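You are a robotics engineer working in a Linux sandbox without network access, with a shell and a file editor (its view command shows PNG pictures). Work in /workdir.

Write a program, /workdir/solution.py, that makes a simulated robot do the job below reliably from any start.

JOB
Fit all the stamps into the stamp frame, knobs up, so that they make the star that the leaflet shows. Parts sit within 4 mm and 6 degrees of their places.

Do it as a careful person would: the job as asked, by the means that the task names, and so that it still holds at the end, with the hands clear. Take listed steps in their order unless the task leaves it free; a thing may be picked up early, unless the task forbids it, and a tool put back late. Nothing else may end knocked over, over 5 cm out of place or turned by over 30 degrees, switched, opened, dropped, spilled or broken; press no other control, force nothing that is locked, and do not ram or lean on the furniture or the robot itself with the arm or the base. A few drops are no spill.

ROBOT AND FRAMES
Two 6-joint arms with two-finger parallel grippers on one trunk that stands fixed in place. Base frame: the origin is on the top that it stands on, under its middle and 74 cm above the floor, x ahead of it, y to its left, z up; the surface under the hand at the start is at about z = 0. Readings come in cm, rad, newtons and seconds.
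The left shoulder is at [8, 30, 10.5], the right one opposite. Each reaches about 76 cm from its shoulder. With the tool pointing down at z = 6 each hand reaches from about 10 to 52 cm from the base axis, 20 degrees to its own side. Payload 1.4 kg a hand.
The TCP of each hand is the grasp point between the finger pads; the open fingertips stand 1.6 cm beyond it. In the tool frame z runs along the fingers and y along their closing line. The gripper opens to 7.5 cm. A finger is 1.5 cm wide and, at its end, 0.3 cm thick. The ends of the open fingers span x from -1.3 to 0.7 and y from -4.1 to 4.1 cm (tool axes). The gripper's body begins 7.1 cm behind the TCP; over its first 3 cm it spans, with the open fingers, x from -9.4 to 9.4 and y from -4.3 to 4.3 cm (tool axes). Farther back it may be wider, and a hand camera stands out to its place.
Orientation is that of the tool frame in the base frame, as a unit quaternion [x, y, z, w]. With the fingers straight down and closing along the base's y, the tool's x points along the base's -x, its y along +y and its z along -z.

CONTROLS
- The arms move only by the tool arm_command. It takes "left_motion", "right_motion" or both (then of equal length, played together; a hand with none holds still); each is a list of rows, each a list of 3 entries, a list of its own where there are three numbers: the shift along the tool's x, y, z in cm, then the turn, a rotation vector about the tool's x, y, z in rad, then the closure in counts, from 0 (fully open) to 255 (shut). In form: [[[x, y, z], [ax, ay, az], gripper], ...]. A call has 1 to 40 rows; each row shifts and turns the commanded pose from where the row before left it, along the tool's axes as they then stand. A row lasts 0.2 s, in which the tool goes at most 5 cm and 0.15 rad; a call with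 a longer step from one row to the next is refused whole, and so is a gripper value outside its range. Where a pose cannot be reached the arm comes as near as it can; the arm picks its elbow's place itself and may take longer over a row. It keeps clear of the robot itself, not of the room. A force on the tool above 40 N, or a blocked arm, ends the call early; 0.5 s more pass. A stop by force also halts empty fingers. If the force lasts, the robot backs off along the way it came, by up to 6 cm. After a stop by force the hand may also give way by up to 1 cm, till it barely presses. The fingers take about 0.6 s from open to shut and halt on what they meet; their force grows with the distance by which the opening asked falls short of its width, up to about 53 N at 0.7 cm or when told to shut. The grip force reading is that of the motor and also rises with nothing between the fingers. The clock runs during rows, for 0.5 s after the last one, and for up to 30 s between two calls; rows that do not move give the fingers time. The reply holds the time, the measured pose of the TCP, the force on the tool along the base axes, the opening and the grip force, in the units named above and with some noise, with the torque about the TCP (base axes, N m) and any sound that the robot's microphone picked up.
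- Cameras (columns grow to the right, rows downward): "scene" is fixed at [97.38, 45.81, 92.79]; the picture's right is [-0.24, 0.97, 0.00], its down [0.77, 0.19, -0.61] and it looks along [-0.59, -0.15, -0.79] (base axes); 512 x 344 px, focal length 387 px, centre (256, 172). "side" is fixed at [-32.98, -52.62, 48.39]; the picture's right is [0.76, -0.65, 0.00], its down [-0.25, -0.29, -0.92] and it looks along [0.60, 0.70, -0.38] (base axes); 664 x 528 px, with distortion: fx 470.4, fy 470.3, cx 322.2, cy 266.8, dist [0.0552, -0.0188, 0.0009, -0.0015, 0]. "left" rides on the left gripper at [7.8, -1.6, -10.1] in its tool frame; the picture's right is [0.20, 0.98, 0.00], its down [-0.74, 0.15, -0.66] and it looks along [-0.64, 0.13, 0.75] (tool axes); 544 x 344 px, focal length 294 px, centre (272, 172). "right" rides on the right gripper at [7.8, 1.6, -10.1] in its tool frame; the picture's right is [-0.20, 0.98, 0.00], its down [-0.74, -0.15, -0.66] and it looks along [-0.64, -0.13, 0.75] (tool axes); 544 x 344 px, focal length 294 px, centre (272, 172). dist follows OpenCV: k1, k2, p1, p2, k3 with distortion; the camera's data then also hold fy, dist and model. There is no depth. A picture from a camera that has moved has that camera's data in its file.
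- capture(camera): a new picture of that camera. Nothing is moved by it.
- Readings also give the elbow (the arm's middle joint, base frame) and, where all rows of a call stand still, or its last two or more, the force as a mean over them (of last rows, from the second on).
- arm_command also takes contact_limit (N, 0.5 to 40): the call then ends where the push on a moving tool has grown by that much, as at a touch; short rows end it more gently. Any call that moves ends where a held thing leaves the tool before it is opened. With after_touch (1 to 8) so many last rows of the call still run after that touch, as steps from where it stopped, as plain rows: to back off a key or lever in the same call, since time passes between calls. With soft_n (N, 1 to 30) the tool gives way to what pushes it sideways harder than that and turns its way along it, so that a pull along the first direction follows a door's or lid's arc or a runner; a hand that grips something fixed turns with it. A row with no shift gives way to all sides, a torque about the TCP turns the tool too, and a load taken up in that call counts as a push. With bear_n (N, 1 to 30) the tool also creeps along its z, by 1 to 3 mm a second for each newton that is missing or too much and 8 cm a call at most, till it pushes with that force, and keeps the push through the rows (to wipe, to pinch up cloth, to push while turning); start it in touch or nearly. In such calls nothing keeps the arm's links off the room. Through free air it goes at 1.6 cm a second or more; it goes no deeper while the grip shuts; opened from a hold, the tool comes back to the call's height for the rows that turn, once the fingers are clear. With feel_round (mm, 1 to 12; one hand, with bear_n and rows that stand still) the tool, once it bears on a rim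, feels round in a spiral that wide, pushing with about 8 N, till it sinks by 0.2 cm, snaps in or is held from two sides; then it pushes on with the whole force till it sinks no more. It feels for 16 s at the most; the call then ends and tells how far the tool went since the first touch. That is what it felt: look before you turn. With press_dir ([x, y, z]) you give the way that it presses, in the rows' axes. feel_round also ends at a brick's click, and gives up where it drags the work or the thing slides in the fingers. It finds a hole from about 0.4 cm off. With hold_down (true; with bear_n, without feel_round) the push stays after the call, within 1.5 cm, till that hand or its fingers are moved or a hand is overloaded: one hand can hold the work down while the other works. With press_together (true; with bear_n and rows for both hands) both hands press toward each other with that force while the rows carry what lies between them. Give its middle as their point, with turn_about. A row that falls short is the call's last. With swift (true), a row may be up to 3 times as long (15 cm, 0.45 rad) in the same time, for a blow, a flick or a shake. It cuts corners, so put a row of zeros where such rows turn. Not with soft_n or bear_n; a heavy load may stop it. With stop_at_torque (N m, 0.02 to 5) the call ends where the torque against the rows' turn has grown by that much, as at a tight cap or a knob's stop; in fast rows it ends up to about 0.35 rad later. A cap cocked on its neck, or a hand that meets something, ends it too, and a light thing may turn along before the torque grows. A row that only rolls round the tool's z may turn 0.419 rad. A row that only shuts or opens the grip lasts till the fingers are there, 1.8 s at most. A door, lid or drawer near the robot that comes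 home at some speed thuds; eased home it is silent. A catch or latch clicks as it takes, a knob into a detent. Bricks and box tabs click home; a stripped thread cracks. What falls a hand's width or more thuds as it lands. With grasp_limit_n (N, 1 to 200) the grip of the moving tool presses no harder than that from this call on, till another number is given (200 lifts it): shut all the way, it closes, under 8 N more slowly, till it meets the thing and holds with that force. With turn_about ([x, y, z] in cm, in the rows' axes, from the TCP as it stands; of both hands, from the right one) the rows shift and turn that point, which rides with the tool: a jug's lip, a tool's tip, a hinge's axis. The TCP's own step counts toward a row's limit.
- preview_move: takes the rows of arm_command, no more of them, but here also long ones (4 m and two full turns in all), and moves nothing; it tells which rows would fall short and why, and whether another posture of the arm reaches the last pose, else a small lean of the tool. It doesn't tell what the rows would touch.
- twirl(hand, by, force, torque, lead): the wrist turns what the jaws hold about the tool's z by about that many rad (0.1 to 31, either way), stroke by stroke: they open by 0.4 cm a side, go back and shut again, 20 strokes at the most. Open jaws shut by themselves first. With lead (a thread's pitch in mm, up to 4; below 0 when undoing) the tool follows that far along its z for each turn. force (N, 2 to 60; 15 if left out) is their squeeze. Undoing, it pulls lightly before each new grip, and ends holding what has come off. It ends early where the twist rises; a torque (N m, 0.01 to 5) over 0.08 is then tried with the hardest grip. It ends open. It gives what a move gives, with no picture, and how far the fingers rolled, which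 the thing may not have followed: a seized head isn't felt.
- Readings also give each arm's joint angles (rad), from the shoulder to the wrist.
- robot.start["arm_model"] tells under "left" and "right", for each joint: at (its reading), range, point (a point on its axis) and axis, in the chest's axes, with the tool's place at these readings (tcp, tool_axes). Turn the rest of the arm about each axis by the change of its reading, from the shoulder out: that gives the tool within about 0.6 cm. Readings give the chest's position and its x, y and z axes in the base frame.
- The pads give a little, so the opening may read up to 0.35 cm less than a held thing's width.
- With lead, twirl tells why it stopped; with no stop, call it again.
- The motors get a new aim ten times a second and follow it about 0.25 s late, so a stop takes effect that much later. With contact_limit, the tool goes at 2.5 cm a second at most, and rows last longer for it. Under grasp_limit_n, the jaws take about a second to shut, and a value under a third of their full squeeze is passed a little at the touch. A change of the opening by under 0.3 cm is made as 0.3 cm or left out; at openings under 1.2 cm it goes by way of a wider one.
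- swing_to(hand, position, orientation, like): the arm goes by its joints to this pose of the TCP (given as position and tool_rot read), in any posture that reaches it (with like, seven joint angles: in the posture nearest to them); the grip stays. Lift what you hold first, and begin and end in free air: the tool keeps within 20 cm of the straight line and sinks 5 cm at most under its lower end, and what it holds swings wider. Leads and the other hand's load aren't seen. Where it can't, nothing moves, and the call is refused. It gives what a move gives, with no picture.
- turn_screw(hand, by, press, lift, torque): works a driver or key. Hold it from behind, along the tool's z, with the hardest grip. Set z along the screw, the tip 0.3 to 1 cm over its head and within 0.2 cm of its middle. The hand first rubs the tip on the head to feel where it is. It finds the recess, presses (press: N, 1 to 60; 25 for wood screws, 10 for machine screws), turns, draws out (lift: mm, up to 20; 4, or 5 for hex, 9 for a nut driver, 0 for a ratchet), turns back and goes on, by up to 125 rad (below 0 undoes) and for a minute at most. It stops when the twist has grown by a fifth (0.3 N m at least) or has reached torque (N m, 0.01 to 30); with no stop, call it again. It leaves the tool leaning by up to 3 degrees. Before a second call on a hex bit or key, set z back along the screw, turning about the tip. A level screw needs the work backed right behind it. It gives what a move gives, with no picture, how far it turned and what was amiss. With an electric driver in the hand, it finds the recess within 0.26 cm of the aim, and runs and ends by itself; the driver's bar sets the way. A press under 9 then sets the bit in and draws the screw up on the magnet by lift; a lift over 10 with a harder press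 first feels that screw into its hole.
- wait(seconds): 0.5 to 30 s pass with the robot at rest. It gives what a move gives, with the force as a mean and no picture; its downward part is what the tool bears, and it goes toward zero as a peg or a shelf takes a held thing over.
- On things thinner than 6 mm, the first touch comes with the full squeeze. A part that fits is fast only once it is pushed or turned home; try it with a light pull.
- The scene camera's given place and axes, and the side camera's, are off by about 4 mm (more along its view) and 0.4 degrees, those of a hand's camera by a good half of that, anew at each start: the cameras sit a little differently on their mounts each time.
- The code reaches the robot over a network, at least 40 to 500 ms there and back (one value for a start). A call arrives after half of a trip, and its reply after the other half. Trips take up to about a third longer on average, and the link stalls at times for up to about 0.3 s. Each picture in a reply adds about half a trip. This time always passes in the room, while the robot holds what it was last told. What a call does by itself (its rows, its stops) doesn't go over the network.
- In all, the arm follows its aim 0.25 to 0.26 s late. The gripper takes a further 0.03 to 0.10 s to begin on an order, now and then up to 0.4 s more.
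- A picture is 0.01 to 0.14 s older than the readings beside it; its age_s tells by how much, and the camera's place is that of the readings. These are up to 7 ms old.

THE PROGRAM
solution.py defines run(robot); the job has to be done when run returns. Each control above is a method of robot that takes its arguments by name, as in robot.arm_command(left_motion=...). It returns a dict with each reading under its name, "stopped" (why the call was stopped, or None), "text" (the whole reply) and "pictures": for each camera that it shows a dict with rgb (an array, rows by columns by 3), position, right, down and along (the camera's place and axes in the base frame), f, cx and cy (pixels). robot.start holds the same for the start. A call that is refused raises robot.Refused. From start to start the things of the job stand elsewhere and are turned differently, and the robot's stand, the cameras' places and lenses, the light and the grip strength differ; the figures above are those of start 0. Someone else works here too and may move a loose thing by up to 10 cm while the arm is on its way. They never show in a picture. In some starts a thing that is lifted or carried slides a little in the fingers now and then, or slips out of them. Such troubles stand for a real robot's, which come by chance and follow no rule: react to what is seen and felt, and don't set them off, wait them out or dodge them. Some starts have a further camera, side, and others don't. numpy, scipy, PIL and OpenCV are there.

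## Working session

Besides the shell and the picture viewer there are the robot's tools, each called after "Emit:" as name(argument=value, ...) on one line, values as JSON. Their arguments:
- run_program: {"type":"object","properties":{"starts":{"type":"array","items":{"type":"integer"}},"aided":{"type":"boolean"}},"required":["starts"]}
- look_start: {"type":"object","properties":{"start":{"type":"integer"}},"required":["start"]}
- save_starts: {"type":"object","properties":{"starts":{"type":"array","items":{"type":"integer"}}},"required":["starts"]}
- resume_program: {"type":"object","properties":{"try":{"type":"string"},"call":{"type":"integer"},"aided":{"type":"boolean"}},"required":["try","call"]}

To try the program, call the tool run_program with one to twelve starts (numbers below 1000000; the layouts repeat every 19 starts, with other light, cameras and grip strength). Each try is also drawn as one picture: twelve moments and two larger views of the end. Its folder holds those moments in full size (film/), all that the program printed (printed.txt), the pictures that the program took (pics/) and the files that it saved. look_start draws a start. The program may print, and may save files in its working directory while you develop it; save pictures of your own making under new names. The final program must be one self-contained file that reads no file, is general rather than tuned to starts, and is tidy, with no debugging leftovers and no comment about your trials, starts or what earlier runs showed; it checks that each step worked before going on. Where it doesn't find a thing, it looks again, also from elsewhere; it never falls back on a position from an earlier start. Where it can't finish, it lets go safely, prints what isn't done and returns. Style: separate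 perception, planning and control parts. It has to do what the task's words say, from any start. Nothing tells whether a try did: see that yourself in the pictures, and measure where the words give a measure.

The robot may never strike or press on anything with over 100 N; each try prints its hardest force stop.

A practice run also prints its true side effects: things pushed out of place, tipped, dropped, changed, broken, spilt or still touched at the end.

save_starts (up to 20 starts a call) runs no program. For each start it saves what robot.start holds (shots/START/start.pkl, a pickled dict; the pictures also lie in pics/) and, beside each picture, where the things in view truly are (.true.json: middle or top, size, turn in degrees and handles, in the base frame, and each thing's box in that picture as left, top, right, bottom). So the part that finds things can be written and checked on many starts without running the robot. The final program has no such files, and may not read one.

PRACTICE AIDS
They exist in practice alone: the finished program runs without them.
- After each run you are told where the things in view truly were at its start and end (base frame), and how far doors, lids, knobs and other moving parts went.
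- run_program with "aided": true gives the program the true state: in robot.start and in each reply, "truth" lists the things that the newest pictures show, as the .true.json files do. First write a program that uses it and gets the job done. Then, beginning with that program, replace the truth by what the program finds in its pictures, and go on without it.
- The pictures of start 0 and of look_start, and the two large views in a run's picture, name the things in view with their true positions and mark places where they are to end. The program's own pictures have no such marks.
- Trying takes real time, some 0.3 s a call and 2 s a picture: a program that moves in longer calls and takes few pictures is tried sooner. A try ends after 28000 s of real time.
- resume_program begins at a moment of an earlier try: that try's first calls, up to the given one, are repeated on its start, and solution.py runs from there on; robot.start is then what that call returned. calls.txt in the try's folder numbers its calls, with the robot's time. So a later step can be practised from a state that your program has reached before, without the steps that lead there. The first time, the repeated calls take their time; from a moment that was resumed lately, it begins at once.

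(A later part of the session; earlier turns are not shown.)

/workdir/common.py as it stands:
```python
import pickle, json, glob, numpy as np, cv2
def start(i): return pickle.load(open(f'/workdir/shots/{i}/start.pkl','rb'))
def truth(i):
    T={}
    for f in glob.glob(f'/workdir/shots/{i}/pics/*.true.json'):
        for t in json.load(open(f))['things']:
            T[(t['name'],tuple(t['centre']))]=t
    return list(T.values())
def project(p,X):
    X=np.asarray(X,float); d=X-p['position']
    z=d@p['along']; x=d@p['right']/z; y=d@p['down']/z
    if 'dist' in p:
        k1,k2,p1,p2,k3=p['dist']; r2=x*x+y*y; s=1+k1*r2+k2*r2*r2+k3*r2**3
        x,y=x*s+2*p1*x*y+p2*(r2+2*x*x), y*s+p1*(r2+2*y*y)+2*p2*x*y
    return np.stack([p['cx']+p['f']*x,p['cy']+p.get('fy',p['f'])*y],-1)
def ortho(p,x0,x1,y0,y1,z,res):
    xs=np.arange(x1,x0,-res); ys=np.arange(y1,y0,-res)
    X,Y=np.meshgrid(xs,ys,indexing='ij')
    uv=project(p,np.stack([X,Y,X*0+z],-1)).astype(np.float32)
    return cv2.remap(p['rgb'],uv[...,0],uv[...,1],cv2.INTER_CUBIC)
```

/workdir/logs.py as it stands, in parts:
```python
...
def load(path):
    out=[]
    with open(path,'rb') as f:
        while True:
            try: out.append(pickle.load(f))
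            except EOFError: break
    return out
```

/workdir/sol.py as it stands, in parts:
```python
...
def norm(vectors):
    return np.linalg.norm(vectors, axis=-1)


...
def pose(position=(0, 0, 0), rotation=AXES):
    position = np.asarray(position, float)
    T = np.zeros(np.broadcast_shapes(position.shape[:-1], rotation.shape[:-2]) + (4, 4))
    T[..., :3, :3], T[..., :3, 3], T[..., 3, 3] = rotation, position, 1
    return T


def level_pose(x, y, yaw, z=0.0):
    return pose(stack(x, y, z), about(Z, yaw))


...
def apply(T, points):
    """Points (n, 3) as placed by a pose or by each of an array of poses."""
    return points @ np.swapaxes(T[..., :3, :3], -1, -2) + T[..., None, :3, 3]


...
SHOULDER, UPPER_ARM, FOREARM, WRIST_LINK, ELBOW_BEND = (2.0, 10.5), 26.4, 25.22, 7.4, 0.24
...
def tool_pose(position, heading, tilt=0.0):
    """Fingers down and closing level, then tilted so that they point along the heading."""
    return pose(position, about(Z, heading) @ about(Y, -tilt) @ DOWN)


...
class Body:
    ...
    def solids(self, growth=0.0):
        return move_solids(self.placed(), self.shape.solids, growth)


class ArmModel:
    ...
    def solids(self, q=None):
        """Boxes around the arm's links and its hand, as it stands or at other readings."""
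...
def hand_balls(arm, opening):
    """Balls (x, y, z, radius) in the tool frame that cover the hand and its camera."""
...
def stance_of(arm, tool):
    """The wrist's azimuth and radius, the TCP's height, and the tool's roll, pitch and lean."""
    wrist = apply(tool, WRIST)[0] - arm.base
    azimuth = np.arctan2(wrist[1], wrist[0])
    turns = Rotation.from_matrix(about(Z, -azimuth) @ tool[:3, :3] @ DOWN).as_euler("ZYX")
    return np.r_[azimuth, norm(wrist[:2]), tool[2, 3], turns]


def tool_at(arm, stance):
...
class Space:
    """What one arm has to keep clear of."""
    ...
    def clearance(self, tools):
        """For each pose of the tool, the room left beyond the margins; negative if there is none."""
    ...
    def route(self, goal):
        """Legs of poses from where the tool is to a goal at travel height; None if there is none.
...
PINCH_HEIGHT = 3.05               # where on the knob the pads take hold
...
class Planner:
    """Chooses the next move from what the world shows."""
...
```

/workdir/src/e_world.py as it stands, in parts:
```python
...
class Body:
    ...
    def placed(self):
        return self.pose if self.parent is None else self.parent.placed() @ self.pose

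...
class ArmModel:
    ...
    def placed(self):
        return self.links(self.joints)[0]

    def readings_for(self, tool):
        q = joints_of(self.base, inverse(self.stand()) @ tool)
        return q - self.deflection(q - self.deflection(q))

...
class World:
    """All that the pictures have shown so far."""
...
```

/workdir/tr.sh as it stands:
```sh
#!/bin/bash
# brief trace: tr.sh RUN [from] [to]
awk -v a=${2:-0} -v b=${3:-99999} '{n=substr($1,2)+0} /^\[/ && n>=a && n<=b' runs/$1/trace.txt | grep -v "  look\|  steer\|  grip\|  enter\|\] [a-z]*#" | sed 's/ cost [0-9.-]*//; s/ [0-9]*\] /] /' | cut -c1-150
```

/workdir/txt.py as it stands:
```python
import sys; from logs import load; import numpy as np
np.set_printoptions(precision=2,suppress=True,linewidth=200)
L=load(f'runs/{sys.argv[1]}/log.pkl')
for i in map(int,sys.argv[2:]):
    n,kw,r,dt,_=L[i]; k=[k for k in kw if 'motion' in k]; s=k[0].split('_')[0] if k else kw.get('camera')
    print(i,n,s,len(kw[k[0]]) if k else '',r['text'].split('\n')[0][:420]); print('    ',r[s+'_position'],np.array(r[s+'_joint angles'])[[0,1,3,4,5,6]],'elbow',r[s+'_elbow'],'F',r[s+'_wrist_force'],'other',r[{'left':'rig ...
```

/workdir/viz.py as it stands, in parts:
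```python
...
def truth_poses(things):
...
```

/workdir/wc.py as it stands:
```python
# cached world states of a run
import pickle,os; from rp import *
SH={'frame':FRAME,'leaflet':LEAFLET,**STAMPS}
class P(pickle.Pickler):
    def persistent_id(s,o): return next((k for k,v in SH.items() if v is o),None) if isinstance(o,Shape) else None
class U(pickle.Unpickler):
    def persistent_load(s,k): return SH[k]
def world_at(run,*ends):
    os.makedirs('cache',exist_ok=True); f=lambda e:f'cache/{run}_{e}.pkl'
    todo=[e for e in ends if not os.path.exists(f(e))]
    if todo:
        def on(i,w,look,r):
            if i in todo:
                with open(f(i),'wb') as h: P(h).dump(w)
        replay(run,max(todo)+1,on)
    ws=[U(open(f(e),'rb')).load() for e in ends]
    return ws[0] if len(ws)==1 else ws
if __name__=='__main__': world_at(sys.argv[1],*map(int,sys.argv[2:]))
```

```bash
cd /workdir && export OMP_NUM_THREADS=1; timeout 300 python txt.py 010_start0 504 512 515 516 521; timeout 100 python txt.py 010_start7 357 358 359; ls runs/010_start0/film; ./tr.sh 010_start0 | head -30; ./tr.sh 010_start0 | grep -n right | head
```

```text
504 arm_command left 18 t: 573.4
     [11.18, -3.32, 11.83] [ 1.43  0.26  1.54  1.17  1.59 -0.02] elbow [7.2, 21.3, 35.99] F [-0.7, 6.6, -2.6] other [18.8, -21.92, 12.31]
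512 arm_command left 2 t: 581.4
     [11.55, -12.73, 4.45] [ 1.45  0.57  1.4   0.92  1.59 -0.01] elbow [7.99, 13.8, 32.71] F [0.6, -1.9, 2.6] other [19.03, -21.99, 12.27]
515 arm_command left 19 t: 584.4
     [12.45, -11.72, 11.41] [ 1.42  0.58  1.11  1.24  1.58 -0.03] elbow [8.41, 13.8, 32.61] F [-0.3, -7.5, 2.2] other [19.11, -21.97, 12.27]
516 arm_command left 1 t: 585.3
     [12.46, -11.71, 11.38] [ 1.42  0.58  1.11  1.24  1.58 -0.03] elbow [8.41, 13.8, 32.61] F [0.1, -7.1, 1.6] other [19.11, -21.97, 12.27]
521 arm_command left 17 t: 592.7
     [12.97, -12.81, 5.41] [ 1.42  0.57  1.36  0.95  1.58 -0.03] elbow [8.49, 13.9, 32.69] F [-1.0, -0.7, 3.0] other [19.21, -22.23, 12.25]
357 arm_command left 13 t: 488.5
     [12.24, -1.44, 11.28] [1.37 0.27 1.56 1.22 1.57 0.03] elbow [7.82, 21.2, 36.0] F [-0.6, 2.4, -1.6] other [18.47, -21.02, 12.39]
358 capture left  taken
00_0s.png
01_22s.png
02_46s.png
03_85s.png
04_114s.png
05_144s.png
06_185s.png
07_232s.png
08_291s.png
09_403s.png
10_499s.png
11_598s.png
[37 63s] PICK left blue#156(25.1,74.7,-0.00,39/0.0) tilt 20 -> [7.62 7.62]
[46 76s] PUT left blue#156(25.2,74.9,7.94,39/0.6) tilt 20 -> [7.62 7.62]
[71 98s] PLACED blue off [-0.08 -0.03] 0.1 of 1
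[71 98s] PICK left blue#150(31.9,-13.9,0.00,46/0.0) tilt 20 -> [ 7.62 -7.62]
[72 102s] SETBACK the arm fell short
[72 102s] PICK left blue#150(31.9,-13.9,0.00,46/0.0) tilt 20 -> [-7.62  7.62]
[75 106s] SETBACK the arm fell short
[75 106s] PICK left blue#150(31.9,-13.9,0.00,46/0.0) tilt 20 -> [-7.62 -7.62]
[75 106s] SETBACK no way is free
[75 106s] PICK left blue#150(31.9,-13.9,0.00,46/0.0) tilt 20 -> [-7.62 -7.62]
[75 106s] SETBACK no way is free
[75 106s] PICK left blue#150(31.9,-13.9,0.00,46/0.0) tilt 20 -> [ 7.62 -7.62]
[76 107s] SETBACK the arm fell short
[76 107s] PICK left blue#150(31.9,-13.9,0.00,46/0.0) tilt 20 -> [-7.62  7.62]
[87 123s] PUT left blue#150(31.9,-13.9,8.57,48/1.0) tilt 20 -> [-7.62  7.62]
[88 124s] SETBACK the arm fell short
[90 125s] PUT left blue#150(33.0,-12.2,7.52,49/0.5) tilt 20 -> [-7.62  7.62]
[115 147s] PLACED blue off [ 0.01 -0.02] 0.2 of 2
[115 147s] PICK right blue#84(55.2,-7.9,-0.01,89/0.0) tilt 28 -> [18.   -2.04]
[125 160s] RELAY right blue#84(55.4,-7.7,8.16,89/0.1) tilt 29 -> [18.   -2.02]
[134 171s] PICK left blue#84(18.0,-2.1,0.00,140/0.0) tilt 10 -> [ 7.62 -7.62]
[144 187s] PUT left blue#84(18.1,-2.0,7.10,139/0.8) tilt 10 -> [ 7.62 -7.62]
[159 201s] PLACED blue off [-0.05  0.08] -0.3 of 3
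[159 201s] PICK left blue#132(47.0,76.3,-0.00,-7/0.1) tilt 42 -> [30.   48.05]
[167 212s] RELAY left blue#132(46.8,75.7,7.35,-6/0.2) tilt 42 -> [30.   48.05]
[175 223s] PICK left blue#132(30.1,48.0,0.00,-20/0.0) tilt 10 -> [-7.62 -7.62]
[183 232s] PUT left blue#132(30.1,47.8,6.98,-20/0.8) tilt 10 -> [-7.62 -7.62]
[198 246s] PLACED blue off [0.02 0.03] -0.1 of 4
[198 246s] PICK left white#144(29.1,1.2,0.02,-32/0.0) tilt 10 -> [-0.   -8.47]
[207 256s] PUT left white#144(28.9,1.3,7.01,-32/0.9) tilt 10 -> [-0.   -8.47]
19:[115 147s] PICK right blue#84(55.2,-7.9,-0.01,89/0.0) tilt 28 -> [18.   -2.04]
20:[125 160s] RELAY right blue#84(55.4,-7.7,8.16,89/0.1) tilt 29 -> [18.   -2.02]Traceback (most recent call last):
  File "/workdir/txt.py", line 6, in <module>
    print(i,n,s,len(kw[k[0]]) if k else '',r['text'].split('\n')[0][:420]); print('    ',r[s+'_position'],np.array(r[s+'_joint angles'])[[0,1,3,4,5,6]],'elbow',r[s+'_elbow'],'F',r[s+'_wrist_force'],'other',r[{'left':'right','right':'left'}[s]+'_position'])
                                                                                         ~^^^^^^^^^^^^^^^
KeyError: 'left_position'
```

```bash
cd /workdir && export OMP_NUM_THREADS=1; timeout 560 python wc.py 010_start0 503 514 & timeout 560 python wc.py 010_start7 356; wait; ls cache
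```

```text
009_start1_370.pkl
009_start1_393.pkl
009_start1_442.pkl
009_start1_87.pkl
009_start3_282.pkl
009_start3_496.pkl
009_start3_521.pkl
009_start3_564.pkl
009_start3_601.pkl
009_start3_663.pkl
009_start3_711.pkl
009_start3_736.pkl
009_start3_830.pkl
009_start3_85.pkl
010_start0_503.pkl
010_start0_514.pkl
010_start7_356.pkl
```

View /workdir/runs/010_start0/film/11_598s.png

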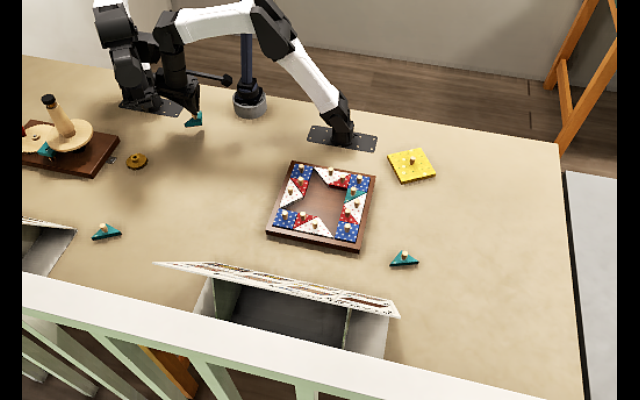

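```bash
cd /workdir && export OMP_NUM_THREADS=1; cat > t25.py <<'E'
from wc import *
np.set_printoptions(precision=2,suppress=True,linewidth=200)
w=world_at('010_start0',503); p=Planner(w)
r=w.arms['right']; l=w.arms['left']
print('leaflet',w.leaflet.placed()[:3,3],'right base',r.base,'stance',stance_of(r,r.placed()))
for az in (65,40,15,0,-10,-20,-35):
  for rad,h in ((18,12.5),(14,12.5),(14,20),(18,25),(12,30)):
    t=tool_at(r,np.array([(-np.radians(az),rad,h,0,-.1,0)]))
    print(az,rad,h,t[0,:3,3],Space(w,r,0,[]).clearance(t), r.readings_for(t)[0])
print(r.limits)
E
python t25.py; python - <<'E'
import json,glob
for i in range(19):
    f=sorted(glob.glob(f'/workdir/shots/{i}/pics/*scene.true.json'))
    d=json.load(open(f[0]))
    if i==0: print(str(d)[:600])
E
```

```text
leaflet [53.39 30.05  0.01] right base [  6. -30.   0.] stance [ 0.6  17.9  12.38  0.01 -0.1  -0.  ]
65 18 12.5 [ 12.44 -43.81  12.5 ] [1.76] [ 1.08 -0.37  2.12  1.33  1.55 -0.05]
65 14 12.5 [ 10.75 -40.19  12.5 ] [-0.28] [ 1.06 -0.53  2.2   1.41  1.55 -0.07]
65 14 20 [ 10.75 -40.19  20.  ] [-9.02] [ 1.06 -0.45  1.86  1.68  1.55 -0.07]
65 18 25 [ 12.44 -43.81  25.  ] [-15.73] [ 1.07 -0.23  1.5   1.81  1.55 -0.06]
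65 12 30 [  9.9  -38.37  30.  ] [-29.59] [ 1.04 -0.29  1.29  2.09  1.55 -0.09]
40 18 12.5 [ 17.67 -39.8   12.5 ] [-3.3] [ 0.66 -0.35  2.11  1.33  1.56 -0.03]
40 14 12.5 [ 14.61 -37.22  12.5 ] [-1.26] [ 0.65 -0.51  2.2   1.4   1.56 -0.04]
40 14 20 [ 14.61 -37.22  20.  ] [-8.7] [ 0.64 -0.44  1.85  1.67  1.56 -0.05]
40 18 25 [ 17.67 -39.8   25.  ] [-15.54] [ 0.66 -0.21  1.49  1.81  1.56 -0.04]
40 12 30 [ 13.08 -35.94  30.  ] [-29.33] [ 0.63 -0.28  1.29  2.08  1.56 -0.06]
15 18 12.5 [ 20.72 -33.94  12.5 ] [-4.63] [ 0.25 -0.34  2.1   1.32  1.57 -0.01]
15 14 12.5 [ 16.86 -32.91  12.5 ] [-2.97] [ 0.24 -0.5   2.19  1.39  1.57 -0.01]
15 14 20 [ 16.86 -32.91  20.  ] [-8.5] [ 0.24 -0.43  1.85  1.67  1.57 -0.01]
15 18 25 [ 20.72 -33.94  25.  ] [-15.43] [ 0.25 -0.21  1.49  1.8   1.57 -0.01]
15 12 30 [ 14.92 -32.39  30.  ] [-29.18] [ 0.24 -0.27  1.28  2.08  1.57 -0.02]
0 18 12.5 [ 21.24 -30.    12.5 ] [-3.61] [ 0.   -0.34  2.1   1.32  1.57  0.01]
0 14 12.5 [ 17.24 -30.    12.5 ] [-3.3] [-0.   -0.5   2.19  1.39  1.57  0.01]
0 14 20 [ 17.24 -30.    20.  ] [-8.46] [ 0.   -0.43  1.85  1.67  1.57  0.01]
0 18 25 [ 21.24 -30.    25.  ] [-15.41] [ 0.   -0.2   1.49  1.8   1.57  0.01]
0 12 30 [ 15.24 -30.    30.  ] [-29.14] [ 0.   -0.27  1.28  2.08  1.57  0.01]
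-10 18 12.5 [ 21.01 -27.35  12.5 ] [-1.55] [-0.16 -0.34  2.1   1.32  1.57  0.02]
-10 14 12.5 [ 17.07 -28.05  12.5 ] [-1.71] [-0.16 -0.5   2.19  1.39  1.57  0.02]
-10 14 20 [ 17.07 -28.05  20.  ] [-8.46] [-0.16 -0.43  1.85  1.67  1.57  0.02]
-10 18 25 [ 21.01 -27.35  25.  ] [-15.41] [-0.16 -0.2   1.49  1.8   1.57  0.02]
-10 12 30 [ 15.1 -28.4  30. ] [-29.15] [-0.15 -0.27  1.28  2.08  1.57  0.03]
-20 18 12.5 [ 20.32 -24.79  12.5 ] [0.66] [-0.33 -0.34  2.1   1.32  1.58  0.03]
-20 14 12.5 [ 16.56 -26.16  12.5 ] [-0.41] [-0.32 -0.5   2.19  1.39  1.58  0.03]
-20 14 20 [ 16.56 -26.16  20.  ] [-8.48] [-0.32 -0.43  1.85  1.67  1.58  0.04]
-20 18 25 [ 20.32 -24.79  25.  ] [-15.43] [-0.32 -0.21  1.49  1.8   1.58  0.03]
-20 12 30 [ 14.68 -26.84  30.  ] [-29.17] [-0.31 -0.27  1.28  2.08  1.58  0.05]
-35 18 12.5 [ 18.48 -21.26  12.5 ] [1.75] [-0.57 -0.35  2.1   1.32  1.58  0.04]
-35 14 12.5 [ 15.21 -23.55  12.5 ] [-0.51] [-0.57 -0.51  2.19  1.4   1.58  0.05]
-35 14 20 [ 15.21 -23.55  20.  ] [-8.57] [-0.56 -0.43  1.85  1.67  1.58  0.06]
-35 18 25 [ 18.48 -21.26  25.  ] [-15.48] [-0.57 -0.21  1.49  1.81  1.58  0.05]
-35 12 30 [ 13.57 -24.7   30.  ] [-29.24] [-0.55 -0.28  1.28  2.08  1.58  0.07]
[[-2.58 -1.54  0.03 -1.54  0.03 -2.06]
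 [ 3.02  2.06  3.05  1.54  3.11  2.06]]
{'time_s': 0.0, 'things': [{'name': 'stamp frame', 'centre': [31.3, 30.4, 1.3], 'size': [23.2, 23.2, 2.5], 'yaw': -90.0, 'tilt': 0, 'foot_top_z': [0.0, 2.5], 'box': [209, 143, 305, 219]}, {'name': 'small square stamp', 'centre': [55.2, -7.7, 2.0], 'size': [5.0, 5.0, 4.0], 'yaw': -1.0, 'tilt': 0, 'foot_top_z': [0.0, 4.0], 'box': [91, 207, 117, 229]}, {'name': 'small square stamp', 'centre': [47.0, 76.5, 2.0], 'size': [5.0, 5.0, 4.0], 'yaw': 173.0, 'tilt': 0, 'foot_top_z': [0.0, 4.0], 'box': [408, 247, 431, 272]}, {'name': 'small square stamp', 'centre': [31.9, -13.7, 2.0], 'size': [5.0, 5.0, 4.
```

```bash
cd /workdir && export OMP_NUM_THREADS=1; cat > t26.py <<'E'
from wc import *
np.set_printoptions(precision=2,suppress=True,linewidth=200)
w=world_at('010_start0',503); p=Planner(w)
r=w.arms['right']; l=w.arms['left']
for rad,h,pt in ((18,27,-.9),(20,28,-.8),(22,27,-.7),(24,27,-.7),(22,28,-.8),(20,29,-1.)):
    t=tool_at(r,np.array([(-np.radians(az),rad,h,0,pt,0) for az in (70,50,30,15,0,-15)]))
    print(rad,h,pt,t[0,:3,3],Space(w,r,0,[]).clearance(t), r.readings_for(t)[0])
    legs=Space(w,r,0,[l.solids()]).route(t[0]); print('   route',legs and [len(x) for x in legs])
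E
python t26.py; cat > t27.py <<'E'
from sol import *; from viz import truth_poses; from common import start,truth
np.set_printoptions(precision=1,suppress=True,linewidth=200)
for i in range(19):
    tp=truth_poses(truth(i)); B=np.array([[6,30],[6,-30]])
    fr=[T[:2,3] for k,T in tp if k=='frame'][0]
    far=sorted([(round(norm(B-T[:2,3]).min(),1),k,T[:2,3].round(0).tolist()) for k,T in tp],reverse=True)[:3]
    near=sorted([(round(norm(B-T[:2,3]).min(),1),k) for k,T in tp])[0]
    print(i,fr,far,near)
E
python t27.py
```

```text
18 27 -0.9 [ 15.66 -56.54  27.  ] [5.95 2.11 1.72 1.72 1.72 4.06] [ 1.16 -0.47  1.82  0.94  1.51 -0.03]
   route [8, 20, 2, 32]
20 28 -0.8 [ 15.86 -57.08  28.  ] [5.73 3.05 3.05 3.05 3.05 4.23] [ 1.16 -0.35  1.64  1.09  1.52 -0.03]
   route [8, 20, 2, 32]
22 27 -0.7 [ 16.02 -57.53  27.  ] [5.51 2.   2.   2.   2.   4.41] [ 1.17 -0.26  1.57  1.17  1.52 -0.03]
   route [8, 19, 2, 32]
24 27 -0.7 [ 16.7  -59.41  27.  ] [4.83 2.   2.   2.   2.   4.92] [ 1.17 -0.19  1.52  1.15  1.53 -0.02]
   route [8, 19, 2, 32]
22 28 -0.8 [ 16.54 -58.96  28.  ] [5.06 3.05 3.05 3.05 3.05 4.75] [ 1.17 -0.28  1.6   1.06  1.52 -0.02]
   route [8, 20, 2, 32]
20 29 -1.0 [ 16.8  -59.67  29.  ] [4.8  2.45 2.45 2.45 2.45 4.94] [ 1.16 -0.42  1.78  0.82  1.51 -0.02]
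   route [8, 22, 2, 32]
0 [31.3 30.4] [(np.float64(63.3), 'st', [62.0, 1.0]), (np.float64(63.2), 'st', [63.0, 58.0]), (np.float64(62.0), 'sq', [47.0, 76.0])] (np.float64(20.2), 'st')
1 [32.  30.3] [(np.float64(67.0), 'st', [64.0, 63.0]), (np.float64(64.3), 'sq', [40.0, 84.0]), (np.float64(57.8), 'st', [56.0, 1.0])] (np.float64(19.6), 'sq')
2 [ 35.  -27.4] [(np.float64(60.1), 'st', [65.0, 17.0]), (np.float64(59.0), 'st', [58.0, -58.0]), (np.float64(55.1), 'st', [44.0, -70.0])] (np.float64(18.5), 'st')
3 [30.8 20. ] [(np.float64(54.8), 'sq', [57.0, -10.0]), (np.float64(54.5), 'sq', [50.0, 62.0]), (np.float64(54.2), 'st', [55.0, 53.0])] (np.float64(21.5), 'lt')
4 [ 26.9 -18.3] [(np.float64(59.4), 'sq', [56.0, -62.0]), (np.float64(56.7), 'sq', [62.0, 19.0]), (np.float64(45.9), 'st', [45.0, -5.0])] (np.float64(12.9), 'sq')
5 [35.9 21. ] [(np.float64(65.2), 'st', [61.0, 65.0]), (np.float64(52.6), 'lt', [44.0, 67.0]), (np.float64(49.9), 'lt', [54.0, -18.0])] (np.float64(19.0), 'st')
6 [34.4 10.4] [(np.float64(52.0), 'st', [57.0, 42.0]), (np.float64(47.8), 'sq', [48.0, 53.0]), (np.float64(46.4), 'st', [52.0, -33.0])] (np.float64(11.4), 'st')
7 [27.2 28.3] [(np.float64(67.9), 'st', [66.0, 63.0]), (np.float64(54.7), 'sq', [54.0, 3.0]), (np.float64(53.2), 'st', [46.0, 66.0])] (np.float64(20.6), 'st')
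8 [ 30.2 -22.2] [(np.float64(60.3), 'st', [62.0, 8.0]), (np.float64(53.9), 'st', [51.0, -60.0]), (np.float64(52.8), 'lt', [55.0, -50.0])] (np.float64(14.0), 'st')
9 [27.5 20.2] [(np.float64(60.2), 'st', [58.0, 61.0]), (np.float64(57.7), 'st', [48.0, 70.0]), (np.float64(52.1), 'st', [49.0, 59.0])] (np.float64(22.9), 'sq')
10 [ 31.3 -19.6] [(np.float64(52.0), 'sq', [39.0, -70.0]), (np.float64(48.0), 'st', [51.0, -47.0]), (np.float64(47.9), 'st', [45.0, 2.0])] (np.float64(13.0), 'st')
11 [ 35.6 -20.3] [(np.float64(61.8), 'sq', [63.0, 7.0]), (np.float64(49.5), 'st', [50.0, -53.0]), (np.float64(46.9), 'sq', [51.0, 17.0])] (np.float64(19.2), 'lt')
12 [31.3 -9.6] [(np.float64(56.9), 'sq', [63.0, 31.0]), (np.float64(51.7), 'st', [49.0, -1.0]), (np.float64(51.2), 'lt', [49.0, -58.0])] (np.float64(16.6), 'st')
13 [ 32.2 -21.4] [(np.float64(64.8), 'sq', [66.0, 7.0]), (np.float64(58.4), 'lt', [50.0, -68.0]), (np.float64(48.8), 'sq', [46.0, -57.0])] (np.float64(17.7), 'st')
14 [32.1 20.3] [(np.float64(55.1), 'st', [54.0, 56.0]), (np.float64(53.5), 'st', [40.0, 71.0]), (np.float64(51.9), 'sq', [55.0, 48.0])] (np.float64(12.2), 'st')
15 [ 31.3 -19.6] [(np.float64(55.6), 'st', [46.0, -68.0]), (np.float64(53.5), 'sq', [53.0, -55.0]), (np.float64(50.5), 'st', [48.0, -2.0])] (np.float64(12.7), 'st')
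16 [ 34.2 -16.7] [(np.float64(60.1), 'st', [61.0, 7.0]), (np.float64(56.4), 'st', [43.0, -73.0]), (np.float64(50.3), 'st', [52.0, -50.0])] (np.float64(14.5), 'st')
17 [33.6 30.1] [(np.float64(71.3), 'sq', [57.0, 80.0]), (np.float64(68.3), 'sq', [60.0, 72.0]), (np.float64(59.8), 'st', [57.0, 62.0])] (np.float64(15.7), 'lt')
18 [ 29.9 -18.6] [(np.float64(55.8), 'st', [58.0, -51.0]), (np.float64(49.8), 'sq', [45.0, -61.0]), (np.float64(48.6), 'sq', [54.0, 24.0])] (np.float64(12.9), 'st')
```

```bash
cd /workdir && export OMP_NUM_THREADS=1; cat > t28.py <<'E'
from wc import *
np.set_printoptions(precision=2,suppress=True,linewidth=200)
w=world_at('010_start0',503); p=Planner(w)
l=w.arms['left']; print(l.error)
for tl in (48,52,55,58,62,66):
  t=np.radians(tl); pinch=np.array([-.15,0,.5+.45*np.sin(t)])
  out=[]
  for r in np.arange(60,76,.25):
    T=tool_pose(l.base+[r*np.cos(.8),r*np.sin(.8),PINCH_HEIGHT],.8,t)@pose(-pinch)
    q=l.readings_for(T); out.append((r,q[2]-ELBOW_BEND))
  out=np.array(out); hb=hand_balls(l,3.5); z=apply(T,hb[:,:3])[:,2]-hb[:,3]
  print(tl,[out[out[:,1]>b,0].max() for b in (.22,.15,.08,.01)],'lowest',z.min().round(2),hb[z.argmin()], 'tcp z',T[2,3].round(2))
E
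python t28.py; python - <<'E'
import json,glob
d=json.load(open(glob.glob('/workdir/shots/17/pics/*scene.true.json')[0]))
for t in d['things']: print(t['name'],t['centre'],t['yaw'])
E
```

```text
[-0.01 -0.01  0.01  0.05 -0.04 -0.04  0.    0.    0.   -0.    0.    0.    0.    0.01  0.01  0.01  0.01  0.    1.38 -0.06 -0.23  0.   -0.01  0.  ]
48 [np.float64(68.0), np.float64(68.25), np.float64(68.25), np.float64(68.25)] lowest 2.11 [0.3  1.82 1.07 0.45] tcp z 3.5
52 [np.float64(69.5), np.float64(69.75), np.float64(70.0), np.float64(70.0)] lowest 1.61 [  7.81  -1.63 -10.09   1.9 ] tcp z 3.46
55 [np.float64(70.75), np.float64(71.0), np.float64(71.0), np.float64(71.0)] lowest 0.91 [  7.81  -1.63 -10.09   1.9 ] tcp z 3.43
58 [np.float64(71.75), np.float64(72.0), np.float64(72.25), np.float64(72.25)] lowest 0.21 [  7.81  -1.63 -10.09   1.9 ] tcp z 3.39
62 [np.float64(73.25), np.float64(73.5), np.float64(73.5), np.float64(73.5)] lowest -0.73 [  7.81  -1.63 -10.09   1.9 ] tcp z 3.34
66 [np.float64(74.5), np.float64(74.75), np.float64(74.75), np.float64(74.75)] lowest -1.65 [  7.81  -1.63 -10.09   1.9 ] tcp z 3.28
stamp frame [33.6, 30.1, 1.3] -87.0
small square stamp [7.7, 12.7, 2.0] -114.0
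small square stamp [56.8, 80.0, 2.0] 41.0
small square stamp [27.4, -10.7, 2.0] -107.0
small square stamp [60.1, 71.7, 2.0] -2.0
large triangle stamp [10.8, -14.4, 2.0] 21.0
large triangle stamp [28.6, 53.2, 2.0] 141.0
large triangle stamp [44.2, 1.2, 2.0] 173.0
large triangle stamp [17.9, 66.7, 2.0] -28.0
small triangle stamp [55.4, -1.0, 2.0] -112.0
small triangle stamp [25.9, 82.5, 2.0] -148.0
small triangle stamp [29.9, 2.1, 2.0] 40.0
small triangle stamp [46.6, 53.5, 2.0] -17.0
small triangle stamp [16.6, 14.2, 2.0] -94.0
small triangle stamp [33.1, 11.4, 2.0] 131.0
small triangle stamp [57.6, 61.4, 2.0] -70.0
```

```bash
cd /workdir && ls shots/17/pics; ls runs/010_start0/ runs/010_start0/pics | head -20
```

```text
000_left.json
000_left.png
000_left.true.json
000_right.json
000_right.png
000_right.true.json
000_scene.json
000_scene.png
000_scene.true.json
000_side.json
000_side.png
000_side.true.json
runs/010_start0/:
calls.txt
film
film.png
log.pkl
ov
pics
printed.txt
solution.py
trace.txt

runs/010_start0/pics:
000_left.json
000_left.png
000_right.json
000_right.png
000_scene.json
000_scene.png
000_side.json
000_side.png
```

```bash
cd /workdir && export OMP_NUM_THREADS=1; cat > t28.py <<'E'
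from wc import *
from common import start
np.set_printoptions(precision=2,suppress=True,linewidth=200)
w=World(start(17)); l=w.arms['left']
for tl,ro in ((55,0),(58,8),(58,-8),(60,12),(62,16),(64,20),(66,25),(68,28)):
  t=np.radians(tl); pinch=np.array([-.15,0,.5+.45*np.sin(t)])
  out=[]
  for r in np.arange(60,78,.25):
    T=tool_pose(l.base+[r*np.cos(.8),r*np.sin(.8),PINCH_HEIGHT],.8,t)@level_pose(0,0,-np.radians(ro))@pose(-pinch)
    q=l.readings_for(T); out.append((r,q[2]-ELBOW_BEND))
  out=np.array(out); hb=hand_balls(l,3.5); P=apply(T,hb[:,:3]); z=P[:,2]-hb[:,3]; near=norm(P[:,:2]-T[:2,3])<3.5
  print(tl,ro,[float(out[out[:,1]>b,0].max()) for b in (.22,.08)],'lowest',z.min().round(2),hb[z.argmin()], 'finger low',z[near].min().round(2),'incl',np.degrees(np.arcsin(T[2,1])).round(1))
E
python t28.py; cat ed.py
```

```text
55 0 [70.0, 70.25] lowest 0.87 [  7.85  -1.63 -10.07   1.9 ] finger low 2.14 incl 0.0
58 8 [71.25, 71.5] lowest 0.43 [  7.85  -1.63 -10.07   1.9 ] finger low 1.93 incl -6.8
58 -8 [71.25, 71.5] lowest 0.04 [  7.85  -1.63 -10.07   1.9 ] finger low 1.93 incl 6.8
60 12 [72.0, 72.25] lowest 0.15 [  7.85  -1.63 -10.07   1.9 ] finger low 1.82 incl -10.4
62 16 [72.5, 73.0] lowest -0.1 [  7.85  -1.63 -10.07   1.9 ] finger low 1.71 incl -14.1
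64 20 [73.25, 73.5] lowest -0.3 [  7.85  -1.63 -10.07   1.9 ] finger low 1.6 incl -17.9
66 25 [74.0, 74.25] lowest -0.38 [  7.85  -1.63 -10.07   1.9 ] finger low 1.47 incl -22.7
68 28 [74.5, 74.75] lowest -0.57 [  7.85  -1.63 -10.07   1.9 ] finger low 1.39 incl -25.8
def sub(f,a,b):
    f='/workdir/src/'+f.removesuffix('.py')+'.py' if '/' not in f else f
    s=open(f).read(); assert s.count(a)==1,(f,s.count(a),a); open(f,'w').write(s.replace(a,b))
def between(f,a,b,new):
    f='/workdir/src/'+f.removesuffix('.py')+'.py' if '/' not in f else f
    s=open(f).read(); i=s.index(a); j=s.index(b,i) if b else len(s); open(f,'w').write(s[:i]+new+s[j:])
```

```bash
cd /workdir && python - <<'E'
import cv2,numpy as np,glob
a=cv2.imread('shots/17/pics/000_side.png'); print(a.shape)
b=cv2.imread('runs/010_start0/film/10_499s.png'); print(b.shape)
cv2.imwrite('v/a.png',np.hstack([cv2.resize(a[60:360,100:600],None,fx=1.6,fy=1.6,interpolation=cv2.INTER_CUBIC),cv2.resize(b[20:320,300:600],None,fx=1.6,fy=1.6,interpolation=cv2.INTER_CUBIC)]))
E
```

```text
(528, 664, 3)
(400, 640, 3)
```

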